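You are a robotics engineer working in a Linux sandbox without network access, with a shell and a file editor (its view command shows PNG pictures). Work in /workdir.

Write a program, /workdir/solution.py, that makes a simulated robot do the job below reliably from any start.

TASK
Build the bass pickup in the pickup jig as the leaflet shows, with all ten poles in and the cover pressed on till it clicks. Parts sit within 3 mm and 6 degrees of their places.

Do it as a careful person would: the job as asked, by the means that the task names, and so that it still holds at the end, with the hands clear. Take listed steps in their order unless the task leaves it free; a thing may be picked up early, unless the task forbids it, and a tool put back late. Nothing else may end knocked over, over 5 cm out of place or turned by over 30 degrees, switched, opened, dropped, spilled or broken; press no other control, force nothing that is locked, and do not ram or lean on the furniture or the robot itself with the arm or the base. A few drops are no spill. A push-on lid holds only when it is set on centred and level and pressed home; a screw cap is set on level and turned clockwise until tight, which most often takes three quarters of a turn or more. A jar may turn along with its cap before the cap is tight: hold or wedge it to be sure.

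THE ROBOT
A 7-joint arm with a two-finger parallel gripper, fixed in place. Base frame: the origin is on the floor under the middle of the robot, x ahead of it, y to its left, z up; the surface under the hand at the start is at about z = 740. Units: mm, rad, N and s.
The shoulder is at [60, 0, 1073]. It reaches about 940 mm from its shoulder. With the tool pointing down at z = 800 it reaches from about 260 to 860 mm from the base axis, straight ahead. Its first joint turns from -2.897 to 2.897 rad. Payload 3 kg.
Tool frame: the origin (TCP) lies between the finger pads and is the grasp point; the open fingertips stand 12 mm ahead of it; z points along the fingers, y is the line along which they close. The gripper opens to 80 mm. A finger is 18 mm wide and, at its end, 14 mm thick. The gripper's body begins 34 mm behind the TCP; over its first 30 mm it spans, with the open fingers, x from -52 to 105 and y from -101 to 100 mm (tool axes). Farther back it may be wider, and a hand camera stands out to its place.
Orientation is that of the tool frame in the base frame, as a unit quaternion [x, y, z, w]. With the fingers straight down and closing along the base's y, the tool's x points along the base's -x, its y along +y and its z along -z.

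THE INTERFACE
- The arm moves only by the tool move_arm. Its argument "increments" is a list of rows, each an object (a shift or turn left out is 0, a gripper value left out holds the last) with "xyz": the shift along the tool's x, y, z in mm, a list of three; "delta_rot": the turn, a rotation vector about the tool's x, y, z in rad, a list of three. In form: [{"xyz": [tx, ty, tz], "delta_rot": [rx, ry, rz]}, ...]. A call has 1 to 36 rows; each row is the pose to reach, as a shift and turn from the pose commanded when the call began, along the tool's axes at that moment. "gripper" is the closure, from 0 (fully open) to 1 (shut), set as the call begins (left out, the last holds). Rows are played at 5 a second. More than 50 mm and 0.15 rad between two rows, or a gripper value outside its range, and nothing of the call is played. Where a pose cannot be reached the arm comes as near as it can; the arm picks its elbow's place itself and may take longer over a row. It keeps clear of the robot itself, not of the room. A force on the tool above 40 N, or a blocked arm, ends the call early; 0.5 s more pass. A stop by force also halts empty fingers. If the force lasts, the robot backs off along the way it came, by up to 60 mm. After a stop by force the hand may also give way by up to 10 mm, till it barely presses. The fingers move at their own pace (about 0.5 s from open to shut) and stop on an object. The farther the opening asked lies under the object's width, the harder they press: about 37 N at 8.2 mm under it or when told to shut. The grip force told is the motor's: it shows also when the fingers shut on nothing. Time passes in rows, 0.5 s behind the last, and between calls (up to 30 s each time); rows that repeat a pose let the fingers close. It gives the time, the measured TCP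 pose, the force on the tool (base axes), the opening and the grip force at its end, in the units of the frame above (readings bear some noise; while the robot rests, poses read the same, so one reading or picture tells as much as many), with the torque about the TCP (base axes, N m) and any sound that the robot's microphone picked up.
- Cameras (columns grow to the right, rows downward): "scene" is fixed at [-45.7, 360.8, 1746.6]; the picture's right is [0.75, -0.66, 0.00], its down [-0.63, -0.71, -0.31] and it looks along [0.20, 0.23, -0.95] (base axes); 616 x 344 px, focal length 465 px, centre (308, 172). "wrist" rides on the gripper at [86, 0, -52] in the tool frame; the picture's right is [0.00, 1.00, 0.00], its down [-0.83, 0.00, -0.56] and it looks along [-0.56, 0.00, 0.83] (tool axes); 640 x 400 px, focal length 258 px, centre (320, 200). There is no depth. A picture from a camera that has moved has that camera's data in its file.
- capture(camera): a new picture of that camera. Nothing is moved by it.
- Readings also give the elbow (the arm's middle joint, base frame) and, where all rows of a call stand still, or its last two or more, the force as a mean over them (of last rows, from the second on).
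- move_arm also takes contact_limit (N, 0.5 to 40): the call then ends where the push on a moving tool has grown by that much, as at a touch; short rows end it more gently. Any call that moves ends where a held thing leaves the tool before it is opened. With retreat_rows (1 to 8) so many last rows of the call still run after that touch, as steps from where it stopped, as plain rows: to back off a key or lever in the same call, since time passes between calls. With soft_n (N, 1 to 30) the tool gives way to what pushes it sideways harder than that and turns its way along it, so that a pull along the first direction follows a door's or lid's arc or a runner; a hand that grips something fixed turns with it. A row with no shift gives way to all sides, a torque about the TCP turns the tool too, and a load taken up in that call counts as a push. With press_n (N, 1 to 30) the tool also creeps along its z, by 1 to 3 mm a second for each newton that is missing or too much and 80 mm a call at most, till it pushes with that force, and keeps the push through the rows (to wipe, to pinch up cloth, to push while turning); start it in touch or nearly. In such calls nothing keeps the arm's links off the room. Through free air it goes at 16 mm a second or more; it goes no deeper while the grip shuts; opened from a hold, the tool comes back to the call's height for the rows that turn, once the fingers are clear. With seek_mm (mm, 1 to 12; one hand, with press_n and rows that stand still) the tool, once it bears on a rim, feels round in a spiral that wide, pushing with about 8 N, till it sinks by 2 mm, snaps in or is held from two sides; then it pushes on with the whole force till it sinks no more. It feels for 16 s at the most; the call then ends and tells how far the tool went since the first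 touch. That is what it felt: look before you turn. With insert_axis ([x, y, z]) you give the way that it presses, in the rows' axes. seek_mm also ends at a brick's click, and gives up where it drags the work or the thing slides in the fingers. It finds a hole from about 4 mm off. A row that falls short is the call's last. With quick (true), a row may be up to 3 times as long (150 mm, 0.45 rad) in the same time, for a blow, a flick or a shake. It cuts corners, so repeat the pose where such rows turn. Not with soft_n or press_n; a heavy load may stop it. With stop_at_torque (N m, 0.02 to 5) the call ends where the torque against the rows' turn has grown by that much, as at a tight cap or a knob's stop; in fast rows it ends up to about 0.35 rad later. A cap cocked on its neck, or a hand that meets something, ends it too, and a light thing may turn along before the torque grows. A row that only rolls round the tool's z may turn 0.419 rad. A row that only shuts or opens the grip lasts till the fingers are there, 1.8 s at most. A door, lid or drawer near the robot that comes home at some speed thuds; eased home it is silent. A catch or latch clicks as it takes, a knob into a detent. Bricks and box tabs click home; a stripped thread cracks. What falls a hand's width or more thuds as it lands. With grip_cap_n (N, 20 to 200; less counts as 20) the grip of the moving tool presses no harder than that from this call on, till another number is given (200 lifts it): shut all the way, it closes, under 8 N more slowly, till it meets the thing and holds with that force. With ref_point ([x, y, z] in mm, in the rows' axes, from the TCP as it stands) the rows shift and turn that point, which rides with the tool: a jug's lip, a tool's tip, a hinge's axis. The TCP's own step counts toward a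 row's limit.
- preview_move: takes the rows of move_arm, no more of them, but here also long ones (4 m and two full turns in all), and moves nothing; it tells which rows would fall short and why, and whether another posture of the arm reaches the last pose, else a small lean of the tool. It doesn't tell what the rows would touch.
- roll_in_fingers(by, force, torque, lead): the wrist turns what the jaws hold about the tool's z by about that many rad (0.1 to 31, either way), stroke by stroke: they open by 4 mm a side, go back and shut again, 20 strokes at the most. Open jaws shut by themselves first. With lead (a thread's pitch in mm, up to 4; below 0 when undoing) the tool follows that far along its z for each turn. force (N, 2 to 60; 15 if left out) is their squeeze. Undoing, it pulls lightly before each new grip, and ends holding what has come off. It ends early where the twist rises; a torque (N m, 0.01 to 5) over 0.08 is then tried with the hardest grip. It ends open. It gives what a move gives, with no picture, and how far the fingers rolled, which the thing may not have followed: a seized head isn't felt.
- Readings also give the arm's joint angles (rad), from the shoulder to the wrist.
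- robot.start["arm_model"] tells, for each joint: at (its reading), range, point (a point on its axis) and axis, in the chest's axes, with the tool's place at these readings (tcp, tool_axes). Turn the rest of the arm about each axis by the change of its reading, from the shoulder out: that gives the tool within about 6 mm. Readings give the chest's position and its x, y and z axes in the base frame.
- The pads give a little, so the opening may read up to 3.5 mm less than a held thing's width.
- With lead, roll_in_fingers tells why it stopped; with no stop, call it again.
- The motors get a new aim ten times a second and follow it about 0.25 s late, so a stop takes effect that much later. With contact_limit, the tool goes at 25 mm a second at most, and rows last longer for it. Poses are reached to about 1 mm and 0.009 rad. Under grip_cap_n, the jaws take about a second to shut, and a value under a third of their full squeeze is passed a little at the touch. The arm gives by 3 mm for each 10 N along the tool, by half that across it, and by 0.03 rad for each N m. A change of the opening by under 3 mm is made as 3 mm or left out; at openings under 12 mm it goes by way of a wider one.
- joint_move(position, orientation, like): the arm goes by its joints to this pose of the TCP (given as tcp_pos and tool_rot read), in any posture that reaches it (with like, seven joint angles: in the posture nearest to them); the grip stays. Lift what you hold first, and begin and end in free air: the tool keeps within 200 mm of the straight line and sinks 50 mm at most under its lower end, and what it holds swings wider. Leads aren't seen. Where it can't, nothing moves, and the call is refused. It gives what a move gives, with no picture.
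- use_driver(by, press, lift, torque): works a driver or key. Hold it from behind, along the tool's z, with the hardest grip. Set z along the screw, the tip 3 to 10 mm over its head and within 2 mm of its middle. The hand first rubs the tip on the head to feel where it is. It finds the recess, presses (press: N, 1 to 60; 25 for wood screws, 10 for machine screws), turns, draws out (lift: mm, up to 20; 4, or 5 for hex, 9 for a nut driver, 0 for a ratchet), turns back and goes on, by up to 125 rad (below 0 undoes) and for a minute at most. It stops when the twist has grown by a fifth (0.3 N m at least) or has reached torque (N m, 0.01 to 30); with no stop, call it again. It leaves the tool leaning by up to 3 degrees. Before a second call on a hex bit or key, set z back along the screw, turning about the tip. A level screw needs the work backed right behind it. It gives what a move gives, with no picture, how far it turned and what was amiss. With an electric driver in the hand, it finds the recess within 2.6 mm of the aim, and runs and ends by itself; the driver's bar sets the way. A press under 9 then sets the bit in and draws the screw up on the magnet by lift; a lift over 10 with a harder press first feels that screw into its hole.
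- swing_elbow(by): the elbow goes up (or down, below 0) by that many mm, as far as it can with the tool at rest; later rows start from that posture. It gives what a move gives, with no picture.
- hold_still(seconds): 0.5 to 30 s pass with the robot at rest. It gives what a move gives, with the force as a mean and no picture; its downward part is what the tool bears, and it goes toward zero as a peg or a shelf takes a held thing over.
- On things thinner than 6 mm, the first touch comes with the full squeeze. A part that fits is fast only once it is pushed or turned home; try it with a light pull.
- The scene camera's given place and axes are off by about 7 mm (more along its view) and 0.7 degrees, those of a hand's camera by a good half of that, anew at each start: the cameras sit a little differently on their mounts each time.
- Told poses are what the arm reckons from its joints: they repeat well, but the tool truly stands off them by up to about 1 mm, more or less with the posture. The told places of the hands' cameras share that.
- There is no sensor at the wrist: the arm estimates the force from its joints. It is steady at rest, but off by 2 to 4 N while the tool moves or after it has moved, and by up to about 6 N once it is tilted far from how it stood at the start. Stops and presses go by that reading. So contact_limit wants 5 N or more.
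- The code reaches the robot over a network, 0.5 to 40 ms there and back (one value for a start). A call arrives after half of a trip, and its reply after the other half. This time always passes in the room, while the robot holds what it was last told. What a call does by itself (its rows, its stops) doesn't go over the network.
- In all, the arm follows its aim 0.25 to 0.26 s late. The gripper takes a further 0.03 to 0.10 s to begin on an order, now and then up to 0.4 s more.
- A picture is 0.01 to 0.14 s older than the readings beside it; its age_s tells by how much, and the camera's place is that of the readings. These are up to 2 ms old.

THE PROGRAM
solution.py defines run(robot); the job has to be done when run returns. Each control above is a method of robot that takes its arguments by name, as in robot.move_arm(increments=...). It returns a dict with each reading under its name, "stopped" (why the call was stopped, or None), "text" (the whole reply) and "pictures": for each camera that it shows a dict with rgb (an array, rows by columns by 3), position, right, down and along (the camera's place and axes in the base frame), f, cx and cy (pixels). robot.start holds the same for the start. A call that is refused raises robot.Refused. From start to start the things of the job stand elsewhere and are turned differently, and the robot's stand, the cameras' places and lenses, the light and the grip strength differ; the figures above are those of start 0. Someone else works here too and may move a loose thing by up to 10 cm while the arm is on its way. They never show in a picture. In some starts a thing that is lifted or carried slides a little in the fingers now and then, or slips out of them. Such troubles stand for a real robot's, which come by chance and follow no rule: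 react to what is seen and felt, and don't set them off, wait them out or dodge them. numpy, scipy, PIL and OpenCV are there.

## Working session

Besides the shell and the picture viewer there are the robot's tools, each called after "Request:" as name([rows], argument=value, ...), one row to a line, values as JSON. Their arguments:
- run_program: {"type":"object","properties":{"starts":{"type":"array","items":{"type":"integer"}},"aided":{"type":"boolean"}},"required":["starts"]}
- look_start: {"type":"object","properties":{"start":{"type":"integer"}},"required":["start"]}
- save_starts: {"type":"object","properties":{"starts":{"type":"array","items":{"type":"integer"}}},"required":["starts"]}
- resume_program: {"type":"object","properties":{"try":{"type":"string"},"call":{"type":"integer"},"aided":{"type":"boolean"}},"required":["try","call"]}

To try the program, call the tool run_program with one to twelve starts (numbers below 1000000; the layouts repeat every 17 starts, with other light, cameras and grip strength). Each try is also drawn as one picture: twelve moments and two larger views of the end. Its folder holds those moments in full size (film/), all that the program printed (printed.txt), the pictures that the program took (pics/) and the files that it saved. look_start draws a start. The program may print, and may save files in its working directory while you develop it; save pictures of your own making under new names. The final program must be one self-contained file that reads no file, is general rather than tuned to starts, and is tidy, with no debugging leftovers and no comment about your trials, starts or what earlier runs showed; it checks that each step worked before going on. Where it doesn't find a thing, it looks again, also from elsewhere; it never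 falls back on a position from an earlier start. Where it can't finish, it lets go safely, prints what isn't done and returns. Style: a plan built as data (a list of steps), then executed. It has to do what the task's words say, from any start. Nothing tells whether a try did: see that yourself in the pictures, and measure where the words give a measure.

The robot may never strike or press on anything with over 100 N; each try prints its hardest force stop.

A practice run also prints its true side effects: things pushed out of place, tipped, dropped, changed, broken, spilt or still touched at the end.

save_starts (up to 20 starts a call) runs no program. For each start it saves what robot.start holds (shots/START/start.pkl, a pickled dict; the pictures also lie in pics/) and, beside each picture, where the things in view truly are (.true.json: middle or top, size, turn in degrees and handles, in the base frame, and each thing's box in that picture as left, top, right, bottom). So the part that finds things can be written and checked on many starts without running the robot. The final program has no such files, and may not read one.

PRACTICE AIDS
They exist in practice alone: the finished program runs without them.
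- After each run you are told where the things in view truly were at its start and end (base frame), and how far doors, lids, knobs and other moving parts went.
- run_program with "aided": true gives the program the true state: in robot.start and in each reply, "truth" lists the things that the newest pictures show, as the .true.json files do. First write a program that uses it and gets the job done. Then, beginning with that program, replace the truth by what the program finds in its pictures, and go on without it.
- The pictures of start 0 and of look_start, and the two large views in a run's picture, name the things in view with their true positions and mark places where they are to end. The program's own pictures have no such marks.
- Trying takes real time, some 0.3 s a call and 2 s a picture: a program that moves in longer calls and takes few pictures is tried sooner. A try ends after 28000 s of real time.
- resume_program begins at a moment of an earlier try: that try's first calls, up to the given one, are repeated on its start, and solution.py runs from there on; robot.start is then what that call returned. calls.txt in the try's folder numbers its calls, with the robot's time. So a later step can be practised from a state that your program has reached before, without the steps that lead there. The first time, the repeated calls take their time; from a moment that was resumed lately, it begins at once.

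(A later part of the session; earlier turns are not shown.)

View /workdir/tmp/m0.png

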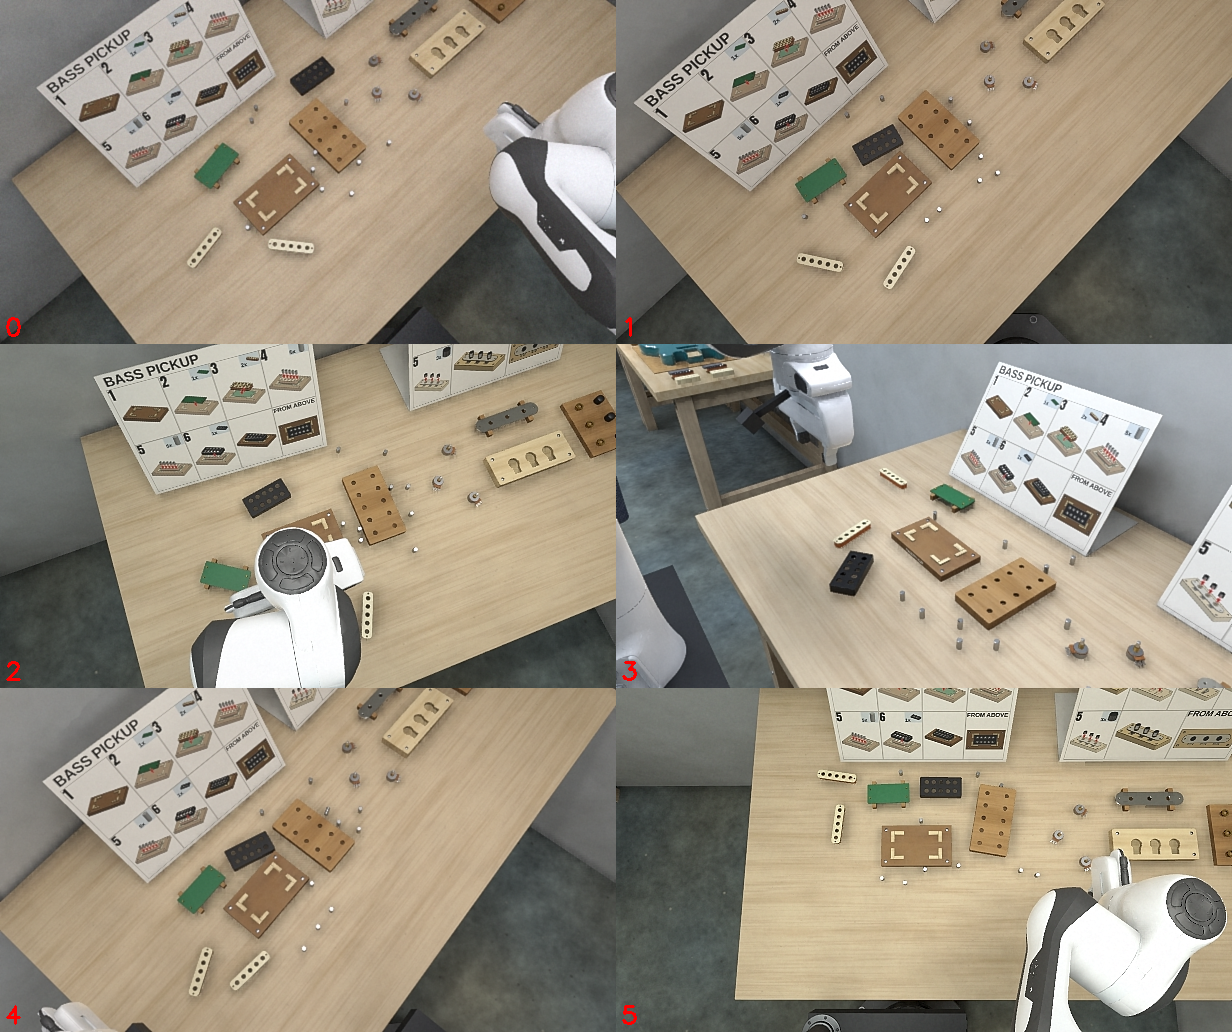

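View /workdir/tmp/m1.png

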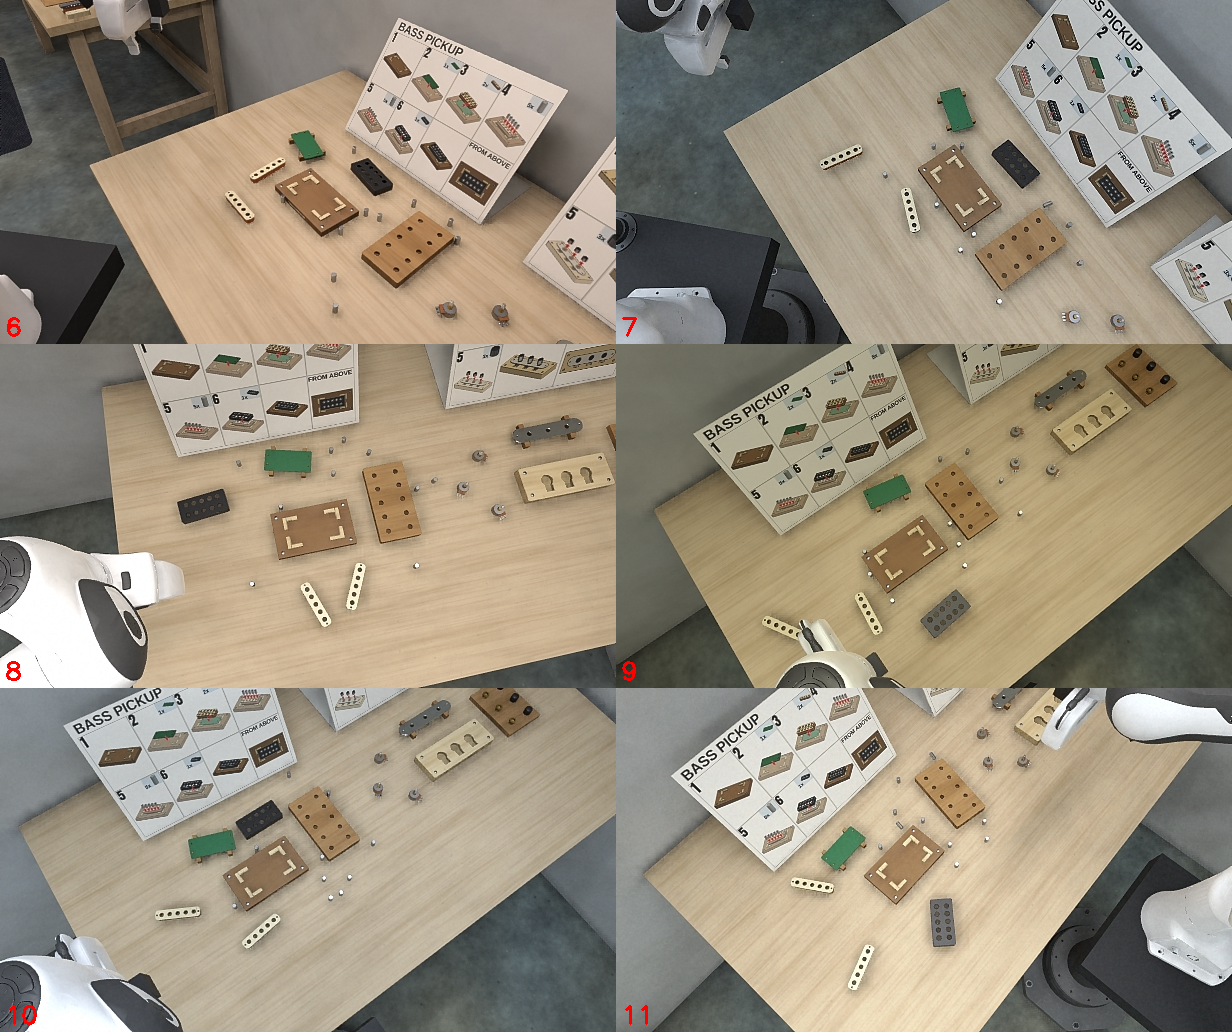

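View /workdir/tmp/m2.png

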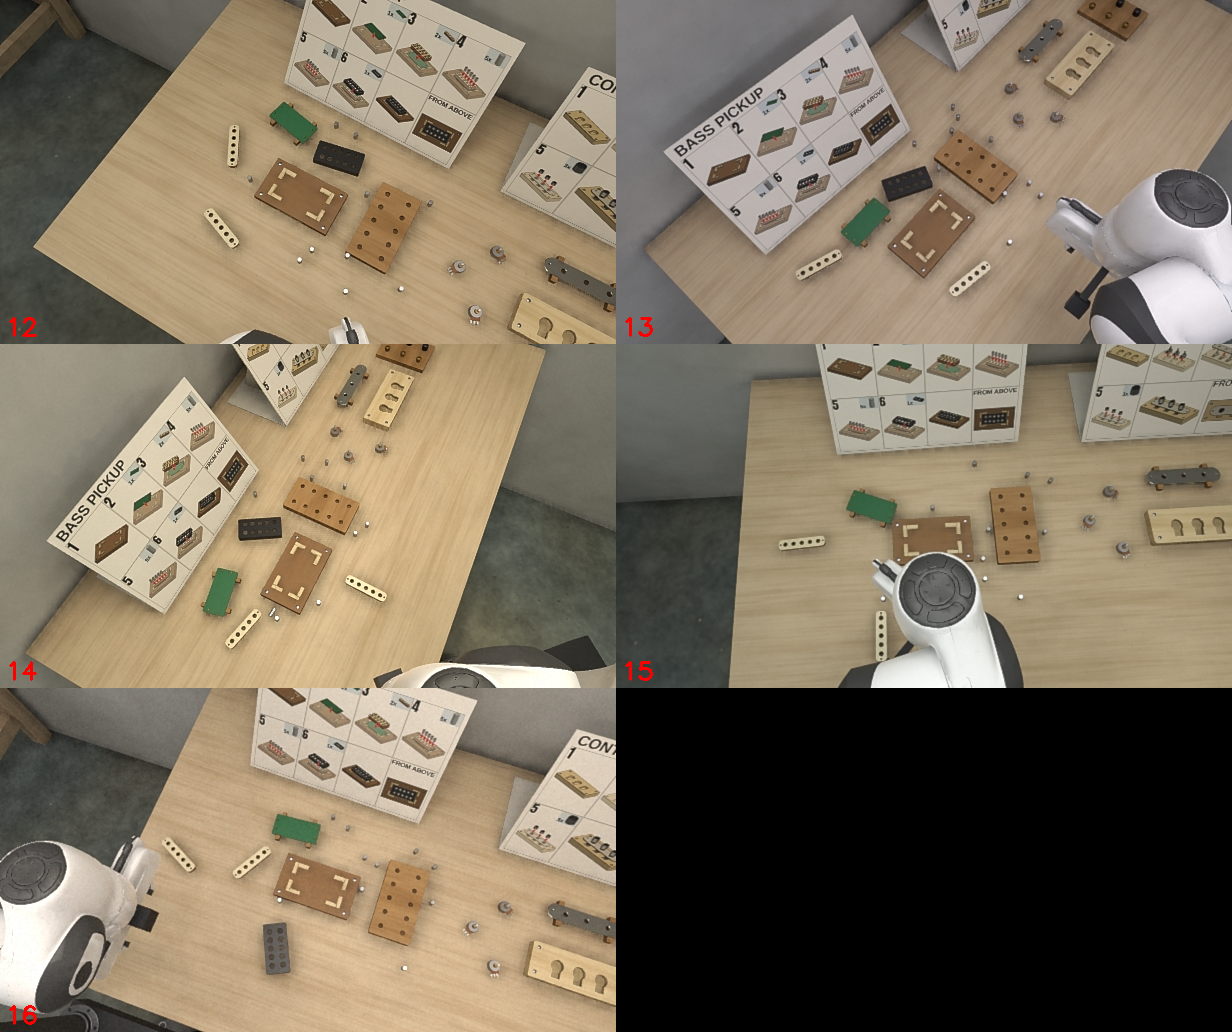

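```bash
cd /workdir; cat > lib0.py <<'E'
import numpy as np, pickle, json
from scipy.spatial.transform import Rotation as Rot
def Rdown(yaw, pitch=0.0):
    # yaw: direction the camera looks (deg); pitch>0 tips the fingers forward
    c,s=np.cos(np.radians(yaw)),np.sin(np.radians(yaw))
    R=np.array([[-c,-s,0],[-s,c,0],[0,0,-1.]])
    return R@Rot.from_rotvec([0,-np.radians(pitch),0]).as_matrix()
class Arm:
    def __init__(s,robot):
        s.r=robot; s.last=robot.start; s.n=0; s.log=[]
    @property
    def p(s): return np.array(s.last['tcp_pos'],float)
    @property
    def R(s): return Rot.from_quat(s.last['tool_rot']).as_matrix()
    def go(s,p,R=None,step=40,astep=0.12,hold=0,**kw):
        R=s.R if R is None else R
        d=s.R.T@(np.array(p)-s.p); rv=Rot.from_matrix(s.R.T@R).as_rotvec()
        n=int(max(1,np.ceil(np.linalg.norm(d)/step),np.ceil(np.linalg.norm(rv)/astep)))
        rows=[{'xyz':list(d*k/n),'delta_rot':list(rv*k/n)} for k in range(1,n+1)]
        rows+=rows[-1:]*hold
        s.last=s.r.move_arm(increments=rows,**kw)
        s.log.append(s.last)
        print('go',np.round(p,1),'->',s.last['tcp_pos'],s.last['stopped'],s.last['ft_force'],s.last['grip_width'],list(s.last.get('pictures',{})))
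        return s.last
    def cap(s,c='wrist'):
        r=s.r.capture(camera=c); s.log.append(r); return r
    def save(s): pickle.dump(s.log,open('log.pkl','wb'))
E
cat lib0.py > solution.py; cat >> solution.py <<'E'
def run(robot):
    a=Arm(robot)
    print(robot.start.get('truth'))
    r=a.go([600,0,1000],Rdown(0,20)); print(r['text']); print(r.keys())
    r=a.cap(); print(r['text']); print(r.keys())
    for y in (60,-40,-140):
        a.go([760,y,960],Rdown(0,25)); a.cap()
    for y in (-140,-40,60):
        a.go([770,y,860],Rdown(0,25)); a.cap()
    a.go([620,0,900],Rdown(0,0)); a.cap()
    a.go([590,0,800],Rdown(0,0)); r=a.cap()
    print(r.get('truth'))
    a.go([740,70,810],Rdown(0,0)); a.cap()
    a.go([690,232,790],Rdown(0,0)); a.cap()
    a.go([494,89,790],Rdown(0,0)); a.cap()
    a.go([431,-20,790],Rdown(38-90,0)); a.cap()
    a.go([480,-185,790],Rdown(0,0)); a.cap()
    a.go([630,-230,800],Rdown(0,0)); a.cap()
    a.save()
E
```

```text
(no output)
```

Request:
run_program(starts=[3], aided=true)

```text
start 3: the program ran to its end; ended at 23 s after 30 calls; force stops 0; side effects: none; picture: runs/003_start3/film.png
truly, at the start (base frame, mm): green baseplate middle [751.0, 71.0, 758.0], turned -84.0 degrees; wound bass coil middle [691.0, 232.0, 747.0], turned 93.0 degrees; wound bass coil middle [494.0, 89.0, 747.0], turned -165.0 degrees; pole piece middle [655.0, -349.0, 750.0], turned -29.0 degrees; pole piece middle [795.0, -247.0, 750.0], turned 40.0 degrees; pole piece middle [724.0, -132.0, 750.0], turned 22.0 degrees; pole piece middle [511.0, -242.0, 750.0], turned 107.0 degrees; pole piece middle [529.0, -310.0, 750.0], turned 91.0 degrees; pole piece middle [474.0, -185.0, 750.0], turned -28.0 degrees; pole piece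 middle [471.0, -130.0, 750.0], turned -121.0 degrees; pole piece middle [733.0, -234.0, 750.0], turned 97.0 degrees; pole piece middle [483.0, -273.0, 750.0], turned -92.0 degrees; pole piece middle [673.0, 36.0, 750.0], turned 39.0 degrees; black bass cover middle [431.0, -20.0, 749.0], turned 38.0 degrees; drilled pole block middle [630.0, -230.0, 749.0], turned -90.0 degrees; baseplate rest middle [751.0, 71.0, 747.0], turned -84.0 degrees
truly, at the end (base frame, mm): green baseplate middle [751.0, 71.0, 758.0], turned -84.0 degrees; wound bass coil middle [691.0, 232.0, 747.0], turned 93.0 degrees; wound bass coil middle [494.0, 89.0, 747.0], turned -165.0 degrees; pole piece middle [655.0, -349.0, 750.0], turned -29.0 degrees; pole piece middle [795.0, -247.0, 750.0], turned 40.0 degrees; pole piece middle [511.0, -242.0, 750.0], turned 107.0 degrees; pole piece middle [529.0, -310.0, 750.0], turned 91.0 degrees; pole piece middle [474.0, -185.0, 750.0], turned -28.0 degrees; pole piece middle [471.0, -130.0, 750.0], turned -121.0 degrees; pole piece middle [733.0, -234.0, 750.0], turned 97.0 degrees; pole piece middle [483.0, -273.0, 750.0], turned -92.0 degrees; pole piece middle [673.0, 36.0, 750.0], turned 39.0 degrees; black bass cover middle [431.0, -20.0, 749.0], turned 38.0 degrees; drilled pole block middle [630.0, -230.0, 749.0], turned -90.0 degrees; control pot middle [626.0, -392.0, 757.0], turned -125.0 degrees; control pot middle [692.0, -454.0, 757.0], turned -30.0 degrees
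98.0, 22.0, 15.0], 'yaw': 93.0, 'tilt': 0, 'foot_top_z': [740.0, 755.0]}, {'name': 'wound bass coil', 'centre': [494.0, 89.0, 747.0], 'size': [98.0, 22.0, 15.0], 'yaw': -165.0, 'tilt': 0, 'foot_top_z': [740.0, 755.0]}, {'name': 'pole piece', 'centre': [655.0, -349.0, 750.0], 'size': [10.0, 10.0, 20.0], 'yaw': -29.0, 'tilt': 0, 'foot_top_z': [740.0, 760.0]}, {'name': 'pole piece', 'centre': [795.0, -247.0, 750.0], 'size': [10.0, 10.0, 20.0], 'yaw': 40.0, 'tilt': 0, 'foot_top_z': [740.0, 760.0]}, {'name': 'pole piece', 'centre': [724.0, -132.0, 750.0], 'size': [10.0, 10.0, 20.0], 'yaw': 22.0, 'tilt': 0, 'foot_top_z': [740.0, 760.0]}, {'name': 'pole piece', 'centre': [511.0, -242.0, 750.0], 'size': [10.0, 10.0, 20.0], 'yaw': 107.0, 'tilt': 0, 'foot_top_z': [740.0, 760.0]}, {'name': 'pole piece', 'centre': [529.0, -310.0, 750.0], 'size': [10.0, 10.0, 20.0], 'yaw': 91.0, 'tilt': 0, 'foot_top_z': [740.0, 760.0]}, {'name': 'pole piece', 'centre': [474.0, -185.0, 750.0], 'size': [10.0, 10.0, 20.0], 'yaw': -28.0, 'tilt': 0, 'foot_top_z': [740.0, 760.0]}, {'name': 'pole piece', 'centre': [471.0, -130.0, 750.0], 'size': [10.0, 10.0, 20.0], 'yaw': -121.0, 'tilt': 0, 'foot_top_z': [740.0, 760.0]}, {'name': 'pole piece', 'centre': [733.0, -234.0, 750.0], 'size': [10.0, 10.0, 20.0], 'yaw': 97.0, 'tilt': 0, 'foot_top_z': [740.0, 760.0]}, {'name': 'pole piece', 'centre': [483.0, -273.0, 750.0], 'size': [10.0, 10.0, 20.0], 'yaw': -92.0, 'tilt': 0, 'foot_top_z': [740.0, 760.0]}, {'name': 'pole piece', 'centre': [673.0, 36.0, 750.0], 'size': [10.0, 10.0, 20.0], 'yaw': 39.0, 'tilt': 0, 'foot_top_z': [740.0, 760.0]}, {'name': 'black bass cover', 'centre': [431.0, -20.0, 749.0], 'size': [104.0, 50.0, 17.0], 'yaw': 38.0, 'tilt': 0, 'foot_top_z': [740.0, 757.0]}, {'name': 'baseplate rest', 'centre':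 [751.0, 71.0, 747.0], 'size': [82.0, 68.0, 14.0], 'yaw': -84.0, 'tilt': 0, 'foot_top_z': [740.0, 754.0]}, {'name': 'drilled pole block', 'centre': [630.0, -230.0, 749.0], 'size': [90.0, 170.0, 18.0], 'yaw': -90.0, 'tilt': 0, 'foot_top_z': [740.0, 758.0]}]
go [740  70 810] -> [740.0, 70.1, 810.4] None [0.1, 1.0, 1.7] 80.0 []
go [690 232 790] -> [689.2, 232.0, 789.3] None [-0.7, 0.2, 0.0] 80.0 []
go [494  89 790] -> [494.1, 88.3, 789.0] None [-1.8, 0.2, 0.2] 80.0 []
go [431 -20 790] -> [430.7, -20.0, 790.6] None [-1.8, 0.8, 0.5] 80.0 []
go [ 480 -185  790] -> [480.0, -184.5, 788.8] None [-2.6, 0.0, 0.9] 80.0 []
go [ 630 -230  800] -> [630.2, -230.8, 801.2] None [-1.0, 2.3, -1.1] 80.0 []
```

```bash
cd /workdir; ls -R runs/003_start3; cut -c1-400 runs/003_start3/printed.txt; cat runs/003_start3/calls.txt | cut -c1-200
```

```text
runs/003_start3:
calls.txt
film
film.png
log.pkl
pics
printed.txt
solution.py

runs/003_start3/film:
00_0s.png
01_0s.png
02_6s.png
03_6s.png
04_11s.png
05_11s.png
06_17s.png
07_17s.png
08_23s.png
09_23s.png
10_23s.png
11_23s.png

runs/003_start3/pics:
000_scene.json
000_scene.png
000_wrist.json
000_wrist.png
002_wrist.json
002_wrist.png
004_wrist.json
004_wrist.png
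006_wrist.json
006_wrist.png
009_wrist.json
009_wrist.png
011_wrist.json
011_wrist.png
013_wrist.json
013_wrist.png
015_wrist.json
015_wrist.png
018_wrist.json
018_wrist.png
020_wrist.json
020_wrist.png
022_wrist.json
022_wrist.png
024_wrist.json
024_wrist.png
027_wrist.json
027_wrist.png
029_wrist.json
029_wrist.png
031_wrist.json
031_wrist.png
034_wrist.json
034_wrist.png
[{'name': 'green baseplate', 'centre': [751.0, 71.0, 758.0], 'size': [104.0, 50.0, 8.0], 'yaw': -84.0, 'tilt': 0, 'foot_top_z': [754.0, 762.0]}, {'name': 'wound bass coil', 'centre': [691.0, 232.0, 747.0], 'size': [98.0, 22.0, 15.0], 'yaw': 93.0, 'tilt': 0, 'foot_top_z': [740.0, 755.0]}, {'name': 'wound bass coil', 'centre': [494.0, 89.0, 747.0], 'size': [98.0, 22.0, 15.0], 'yaw': -165.0, 'tilt': 
go [ 600    0 1000] -> [599.9, -0.3, 1000.1] None [0.2, -1.2, -0.4] 80.0 []
clock: 1.5
tcp_pos: [599.9, -0.3, 1000.1]
tool_rot: [-0.002, 0.985, -0.001, 0.172]
ft_force: [0.2, -1.2, -0.4]
wrist_torque: [0.31, 0.09, 0.21]
grip_width: 80.0
grip_force: 0.0
joint angles: [0.012, -0.049, -0.012, 2.45, -0.002, 0.396, -0.002]
elbow: [127.0, 0.0, 1392.9]
joints allow a turn about the tool's z of: [2.094, -3.665]
chest position: [0.1, -0.0, 1072.9]
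chest axes: [[1.0, 0.0, 0.0], [0.0, 1.0, 0.0], [0.0, 0.0, 1.0]]
dict_keys(['stopped', 'text', 'clock', 'tcp_pos', 'tool_rot', 'ft_force', 'wrist_torque', 'grip_width', 'grip_force', 'joint angles', 'elbow', "joints allow a turn about the tool's z of", 'chest position', 'chest axes', 'truth', 'pictures'])
taken
dict_keys(['stopped', 'text', 'taken', 'truth', 'pictures'])
go [760  60 960] -> [760.2, 59.8, 959.9] None [-1.5, -0.4, 0.3] 80.0 []
go [760 -40 960] -> [760.6, -39.7, 960.2] None [-1.0, 1.2, 0.6] 80.0 []
go [ 760 -140  960] -> [758.9, -141.5, 960.7] None [0.6, -0.3, 0.5] 80.0 []
go [ 770 -140  860] -> [770.8, -138.7, 859.8] None [-1.5, 0.6, -0.1] 80.0 []
go [770 -40 860] -> [770.1, -41.5, 860.5] None [-0.9, 0.1, 0.1] 80.0 []
go [770  60 860] -> [769.1, 61.1, 860.1] None [-0.6, -0.7, -1.6] 80.0 []
go [620   0 900] -> [620.2, -0.5, 899.9] None [-1.3, 0.3, 0.5] 80.0 []
go [590   0 800] -> [590.0, 0.5, 799.9] None [-0.5, 0.6, 3.2] 80.0 []
[{'name': 'green baseplate', 'centre': [751.0, 71.0, 758.0], 'size': [104.0, 50.0, 8.0], 'yaw': -84.0, 'tilt': 0, 'foot_top_z': [754.0, 762.0]}, {'name': 'wound bass coil', 'centre': [691.0, 232.0, 747.0], 'size': [98.0, 22.0, 15.0], 'yaw': 93.0, 'tilt': 0, 'foot_top_z': [740.0, 755.0]}, {'name': 'wound bass coil', 'centre': [494.0, 89.0, 747.0], 'size': [98.0, 22.0, 15.0], 'yaw': -165.0, 'tilt': 
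go [740  70 810] -> [740.0, 70.1, 810.4] None [0.1, 1.0, 1.7] 80.0 []
go [690 232 790] -> [689.2, 232.0, 789.3] None [-0.7, 0.2, 0.0] 80.0 []
go [494  89 790] -> [494.1, 88.3, 789.0] None [-1.8, 0.2, 0.2] 80.0 []
go [431 -20 790] -> [430.7, -20.0, 790.6] None [-1.8, 0.8, 0.5] 80.0 []
go [ 480 -185  790] -> [480.0, -184.5, 788.8] None [-2.6, 0.0, 0.9] 80.0 []
go [ 630 -230  800] -> [630.2, -230.8, 801.2] None [-1.0, 2.3, -1.1] 80.0 []
1 1.5 s move_arm
2 1.5 s capture
3 3.2 s move_arm
4 3.2 s capture
5 4.3 s move_arm
6 4.3 s capture
7 5.6 s move_arm
8 5.6 s capture
9 6.9 s move_arm
10 6.9 s capture
11 8.1 s move_arm
12 8.1 s capture
13 9.2 s move_arm
14 9.2 s capture
15 10.7 s move_arm
16 10.7 s capture
17 11.8 s move_arm
18 11.8 s capture
19 13.4 s move_arm
20 13.4 s capture
21 14.9 s move_arm
22 14.9 s capture
23 17.1 s move_arm
24 17.1 s capture
25 19.3 s move_arm
26 19.3 s capture
27 21.4 s move_arm
28 21.4 s capture
29 22.7 s move_arm
30 22.8 s capture
```

View /workdir/runs/003_start3/film.png

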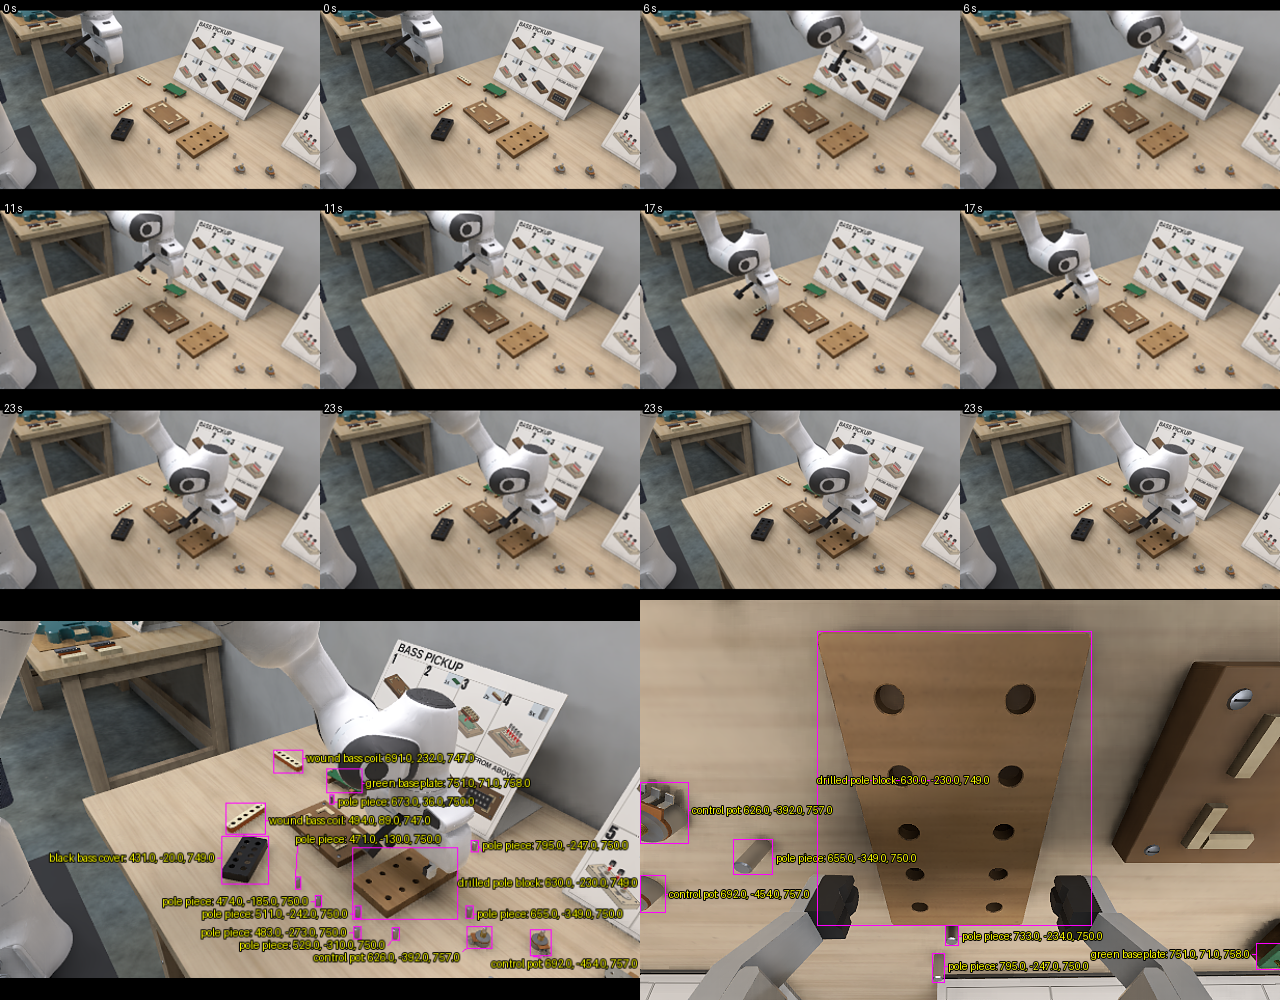

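```bash
cd /workdir; cat > mont.py <<'E'
import sys,cv2,numpy as np
# usage: mont.py out cols scale rot files...
out,cols,sc,rot=sys.argv[1],int(sys.argv[2]),float(sys.argv[3]),int(sys.argv[4])
ims=[]
for f in sys.argv[5:]:
    a=cv2.imread(f)
    if rot: a=a[::-1,::-1].copy()
    a=cv2.resize(a,(int(640*sc),int(400*sc)),interpolation=cv2.INTER_CUBIC if sc>1 else cv2.INTER_AREA)
    cv2.putText(a,f.split('/')[-1][:-4],(3,14),0,0.5,(0,0,255),1); ims.append(a)
while len(ims)%cols: ims.append(ims[0]*0)
cv2.imwrite(out,np.vstack([np.hstack(ims[i:i+cols]) for i in range(0,len(ims),cols)]))
E
P=runs/003_start3/pics; python3 mont.py tmp/a.png 2 1.2 1 $P/00{2,4,6,9}_wrist.png $P/0{11,13}_wrist.png;  python3 mont.py tmp/b.png 2 1.2 1 $P/0{15,18,20,22,24,27,29,31}_wrist.png
```

```text
(no output)
```

View /workdir/tmp/a.png

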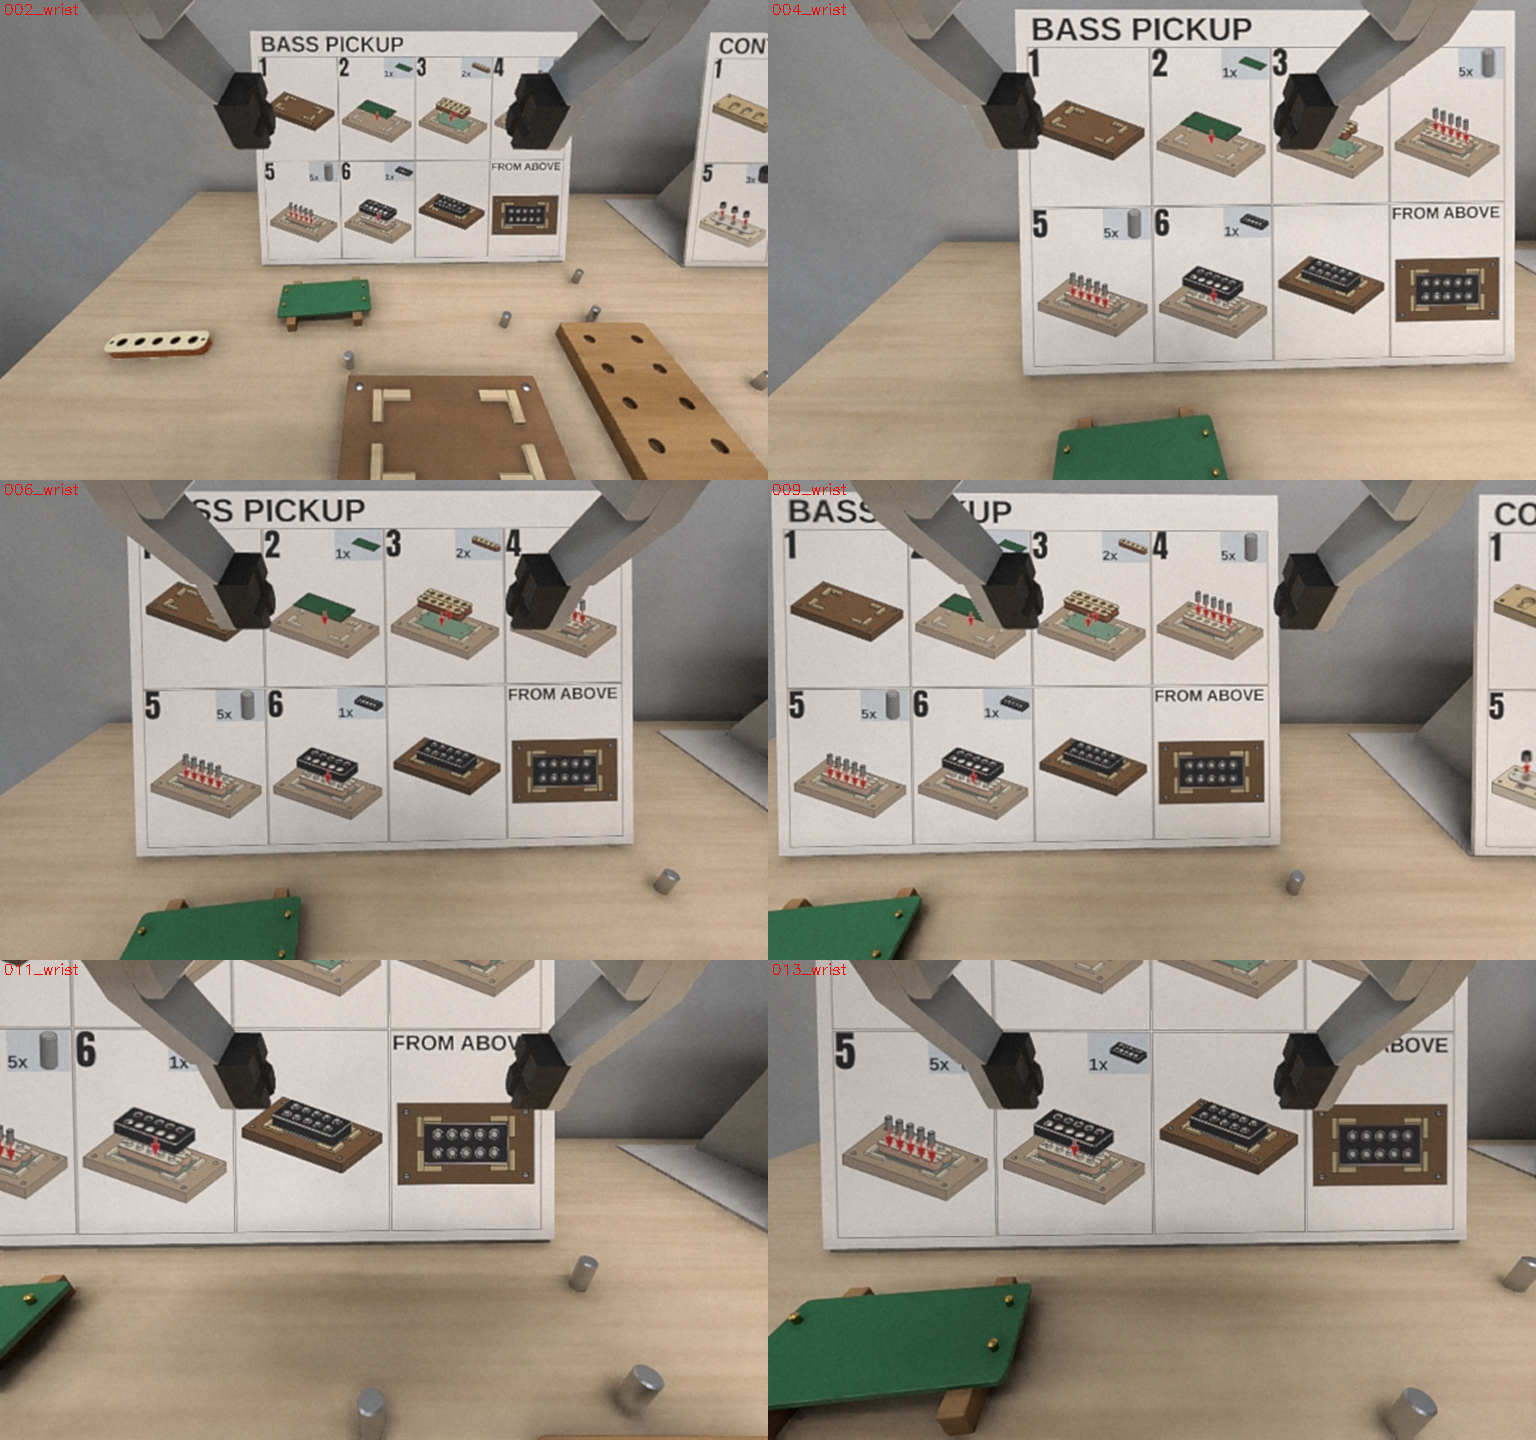

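View /workdir/tmp/b.png

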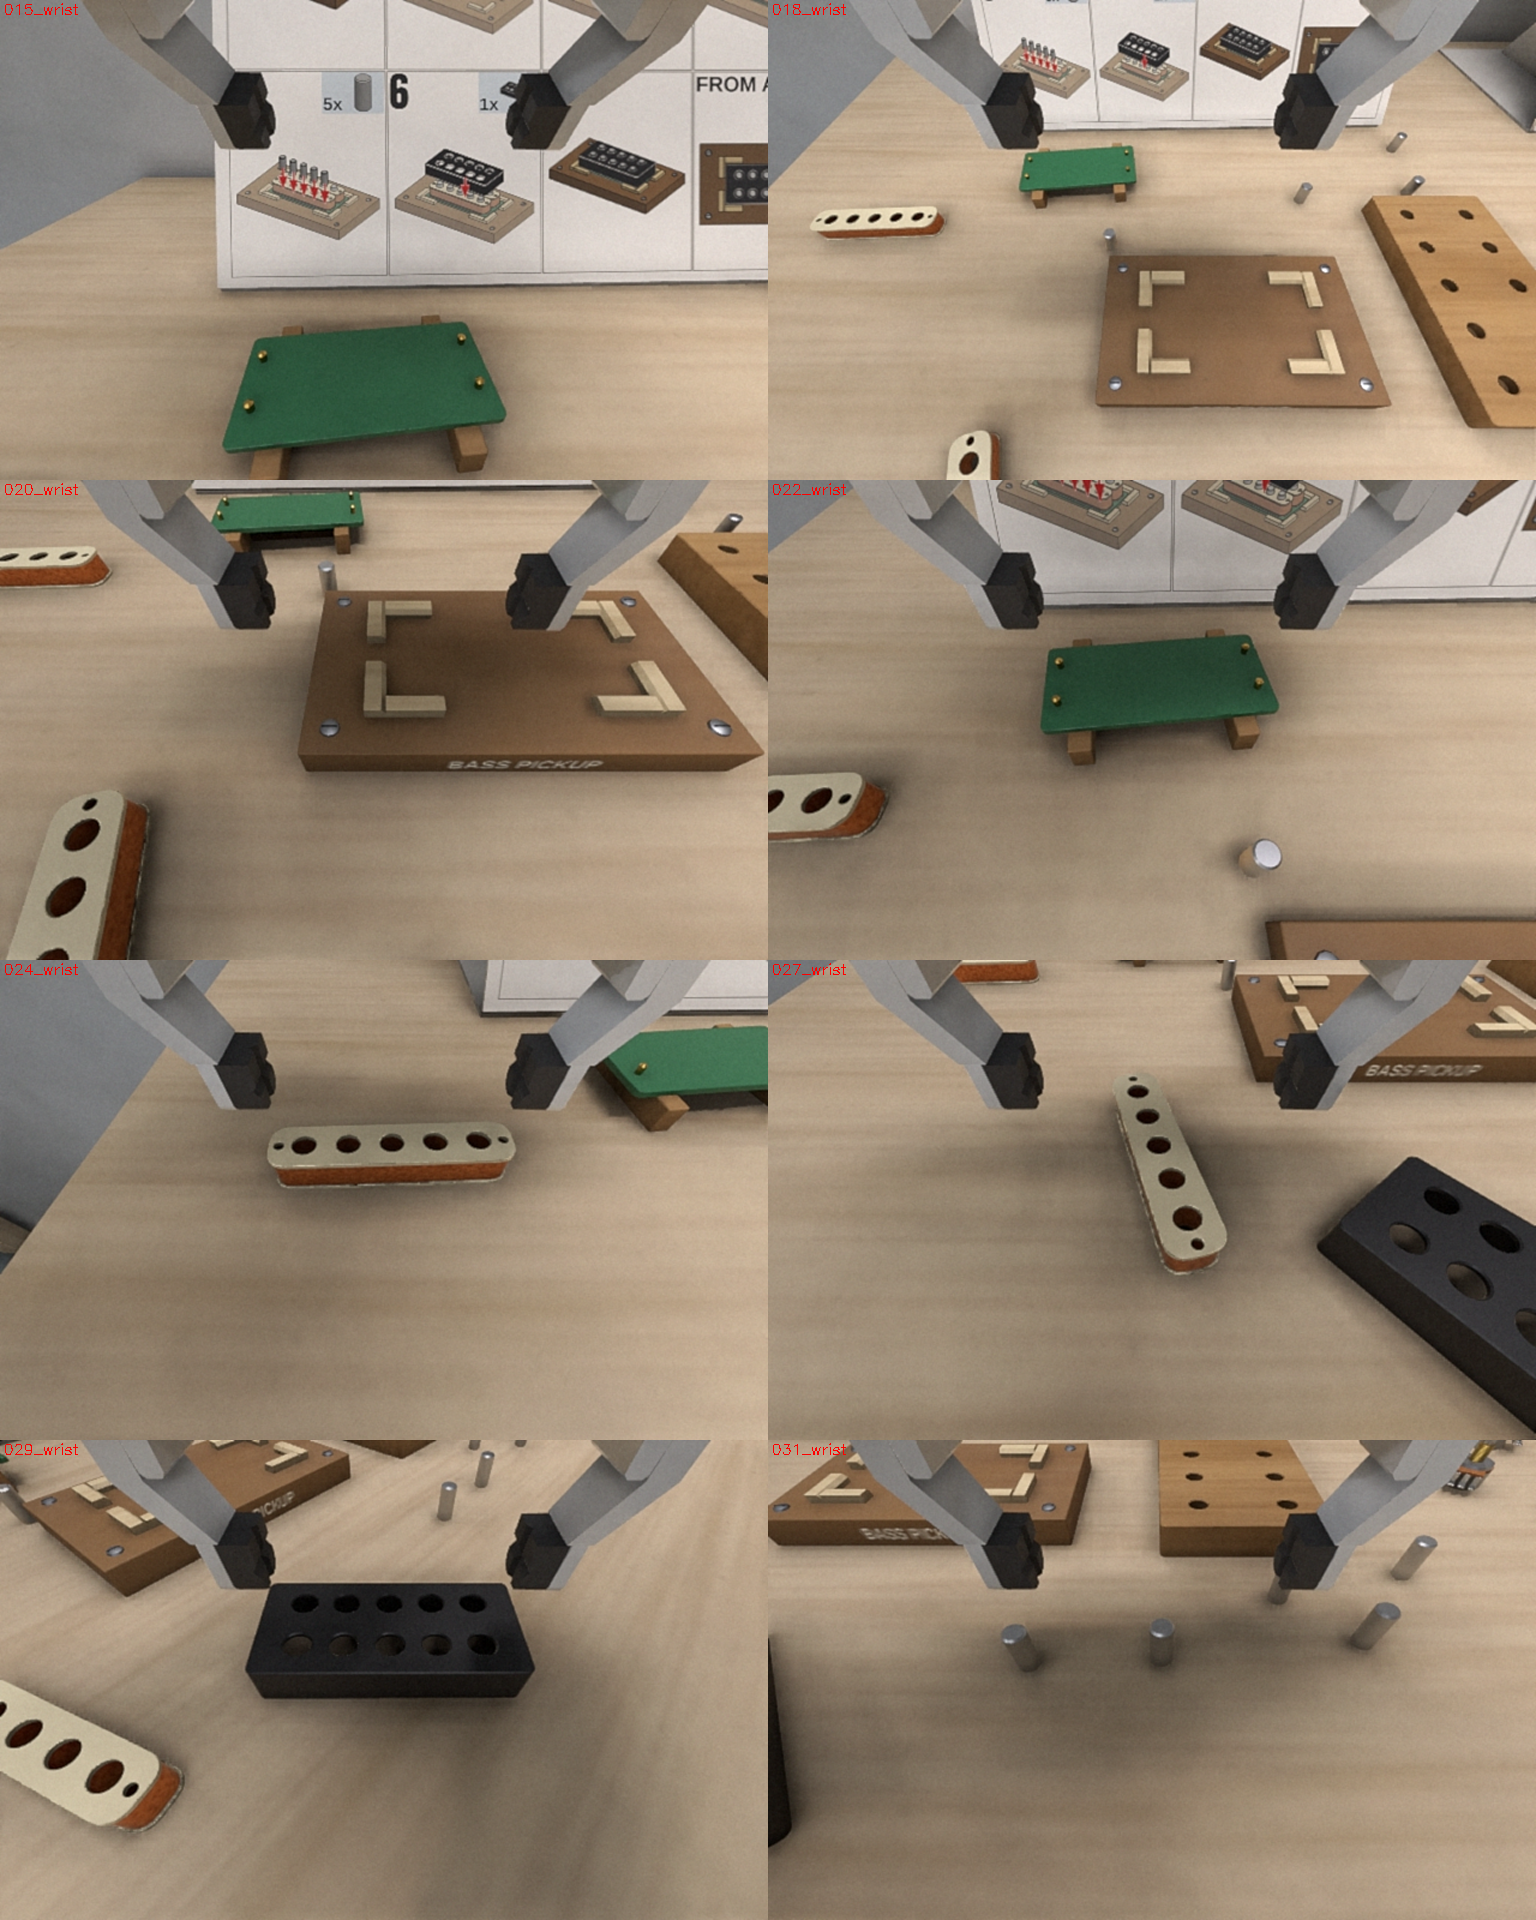

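```bash
cd /workdir; sed -i "s/^        print('go'.*/        if s.last['stopped']: print('go',np.round(p,1),'->',s.last['tcp_pos'],s.last['stopped'],s.last['ft_force'],s.last['grip_width'])/" lib0.py
sed -i "s/r=s.r.capture(camera=c); s.log.append(r); return r/r=s.r.capture(camera=c); r['state']=s.last; r['tag']=tag; s.log.append(r); return r/; s/def cap(s,c='wrist')/def cap(s,tag='',c='wrist')/" lib0.py
cat lib0.py > solution.py; cat >> solution.py <<'E'
def look(a,tag,target,yaw,pitch,dist,row=170):
    R=Rdown(yaw,pitch)
    d=np.array([-0.56,0,0.83])+(row-200)/258*np.array([-0.83,0,-0.56]); d/=np.linalg.norm(d)
    p=np.array(target)-R@(np.array([86,0,-52])+d*dist)
    a.go(p,R); a.cap(tag)
def run(robot):
    a=Arm(robot)
    a.go([400,150,900],Rdown(0,-15))
    for g in (0,0.25,0.5,0.75,0.875,1):
        a.go(a.p,gripper=g,hold=3); a.cap('finger')
    a.go(a.p,gripper=0,hold=3)
    J=[600,-50,756]
    for yaw in (-90,-45,0,45,90):
        look(a,'jig',J,yaw,0,170,200)
    for yaw in (90,0,-90):
        look(a,'jig',J,yaw,-30,170,170)
    for yaw in (-90,0,90):
        look(a,'jig',J,yaw,0,300,200)
    for yaw in (90,0,-90):
        look(a,'block',[630,-230,758],yaw,-10,190,200)
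    a.go([600,0,900])
    for yaw,pitch in ((-60,0),(0,-25),(0,0),(60,0),(0,20)):
        look(a,'plate',[751,71,756],yaw,pitch,135,220)
    for yaw,pitch in ((105,0),(105,-25),(15,0),(-75,-25),(-75,0),(-75,25)):
        look(a,'coil',[494,89,755],yaw,pitch,130,220)
    for yaw,pitch in ((-52,0),(-52,-25),(38,-25),(38,0),(110,0)):
        look(a,'cover',[431,-20,757],yaw,pitch,135,220)
    for yaw,pitch in ((60,0),(0,0),(-60,0)):
        look(a,'pole',[474,-185,750],yaw,pitch,130,250)
    a.go([600,-50,830],Rdown(0,0))
    print(a.p)
    for d in ([0,0,0],[0.3,0,0],[0.3,0,0],[0.3,0,0],[0.3,0,0],[-0.3,0,0],[-0.3,0,0],[-0.3,0,0],[0,0.5,0],[0,0.5,0],[0,-0.5,0],[0,-0.5,0],[0,0,1],[0,0,1],[0,0,10],[0,0,10],[0,0,-20],[0,0,0],[0,0,0]):
        r=robot.move_arm(increments=[{'xyz':d}]); print(d,r['tcp_pos'],r['tool_rot'],r['ft_force'],r['clock'])
    a.save()
E
```

```text
(no output)
```

Request:
run_program(starts=[3])

```text
start 3: the program ran to its end; ended at 110 s after 101 calls; force stops 0; side effects: none; picture: runs/004_start3/film.png
truly, at the start (base frame, mm): green baseplate middle [751.0, 71.0, 758.0], turned -84.0 degrees; wound bass coil middle [691.0, 232.0, 747.0], turned 93.0 degrees; wound bass coil middle [494.0, 89.0, 747.0], turned -165.0 degrees; pole piece middle [655.0, -349.0, 750.0], turned -29.0 degrees; pole piece middle [795.0, -247.0, 750.0], turned 40.0 degrees; pole piece middle [724.0, -132.0, 750.0], turned 22.0 degrees; pole piece middle [511.0, -242.0, 750.0], turned 107.0 degrees; pole piece middle [529.0, -310.0, 750.0], turned 91.0 degrees; pole piece middle [474.0, -185.0, 750.0], turned -28.0 degrees; pole piece middle [471.0, -130.0, 750.0], turned -121.0 degrees; pole piece middle [733.0, -234.0, 750.0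], turned 97.0 degrees; pole piece middle [483.0, -273.0, 750.0], turned -92.0 degrees; pole piece middle [673.0, 36.0, 750.0], turned 39.0 degrees; black bass cover middle [431.0, -20.0, 749.0], turned 38.0 degrees; drilled pole block middle [630.0, -230.0, 749.0], turned -90.0 degrees; baseplate rest middle [751.0, 71.0, 747.0], turned -84.0 degrees
truly, at the end (base frame, mm): green baseplate middle [751.0, 71.0, 758.0], turned -84.0 degrees; wound bass coil middle [691.0, 232.0, 747.0], turned 93.0 degrees; wound bass coil middle [494.0, 89.0, 747.0], turned -165.0 degrees; pole piece middle [655.0, -349.0, 750.0], turned -29.0 degrees; pole piece middle [795.0, -247.0, 750.0], turned 40.0 degrees; pole piece middle [724.0, -132.0, 750.0], turned 22.0 degrees; pole piece middle [511.0, -242.0, 750.0], turned 107.0 degrees; pole piece middle [529.0, -310.0, 750.0], turned 91.0 degrees; pole piece middle [474.0, -185.0, 750.0], turned -28.0 degrees; pole piece middle [471.0, -130.0, 750.0], turned -121.0 degrees; pole piece middle [733.0, -234.0, 750.0], turned 97.0 degrees; pole piece middle [483.0, -273.0, 750.0], turned -92.0 degrees; pole piece middle [673.0, 36.0, 750.0], turned 39.0 degrees; black bass cover middle [431.0, -20.0, 749.0], turned 38.0 degrees; drilled pole block middle [630.0, -230.0, 749.0], turned -90.0 degrees; baseplate rest middle [751.0, 71.0, 747.0], turned -84.0 degrees
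[599.4 -49.9 830.1]
[0, 0, 0] [599.2, -49.6, 830.3] [-0.003, 1.0, 0.0, 0.0] [0.2, -0.5, -0.2] 97.1
[0.3, 0, 0] [599.2, -49.6, 830.3] [-0.003, 1.0, 0.0, 0.0] [0.2, -0.4, -0.2] 97.8
[0.3, 0, 0] [598.7, -49.7, 830.3] [-0.003, 1.0, 0.0, 0.0] [0.4, 0.9, 0.3] 98.5
[0.3, 0, 0] [598.6, -49.7, 830.2] [-0.003, 1.0, 0.0, 0.0] [0.3, 1.0, 0.4] 99.3
[0.3, 0, 0] [598.6, -49.7, 830.2] [-0.003, 1.0, 0.0, 0.0] [0.4, 1.0, 0.4] 100.0
[-0.3, 0, 0] [598.6, -49.7, 830.2] [-0.003, 1.0, 0.0, 0.0] [0.4, 0.9, 0.4] 100.7
[-0.3, 0, 0] [598.6, -49.7, 830.2] [-0.003, 1.0, 0.0, 0.0] [0.4, 1.0, 0.5] 101.4
[-0.3, 0, 0] [598.6, -49.7, 830.2] [-0.003, 1.0, 0.0, 0.0] [0.3, 0.9, 0.3] 102.1
[0, 0.5, 0] [598.6, -49.7, 830.2] [-0.003, 1.0, 0.0, 0.0] [0.3, 1.0, 0.4] 102.8
[0, 0.5, 0] [599.2, -48.6, 830.1] [-0.003, 1.0, 0.0, 0.0] [0.1, 0.5, 0.2] 103.6
[0, -0.5, 0] [599.1, -48.6, 830.0] [-0.003, 1.0, 0.0, 0.0] [0.1, 0.4, 0.2] 104.3
[0, -0.5, 0] [598.3, -49.8, 830.0] [-0.003, 1.0, 0.0, 0.0] [0.3, 0.5, 0.9] 105.0
[0, 0, 1] [598.5, -49.4, 828.9] [-0.003, 1.0, 0.0, 0.0] [-0.7, 0.3, 1.5] 105.7
[0, 0, 1] [598.6, -49.6, 828.1] [-0.003, 1.0, 0.0, 0.0] [-1.3, 0.3, 2.0] 106.4
[0, 0, 10] [598.9, -49.6, 818.7] [-0.003, 1.0, 0.001, 0.0] [-0.8, 1.3, 2.6] 107.2
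[0, 0, 10] [599.0, -49.7, 808.3] [-0.003, 1.0, 0.0, 0.0] [-0.1, 0.1, 0.0] 107.9
[0, 0, -20] [598.4, -49.3, 827.6] [-0.003, 1.0, 0.0, 0.0] [-1.6, 0.8, 1.7] 108.6
[0, 0, 0] [598.7, -49.6, 827.7] [-0.003, 1.0, 0.0, 0.0] [-1.3, 0.8, 1.4] 109.3
[0, 0, 0] [598.7, -49.6, 827.6] [-0.003, 1.0, 0.0, 0.0] [-1.3, 0.9, 1.4] 110.0
```

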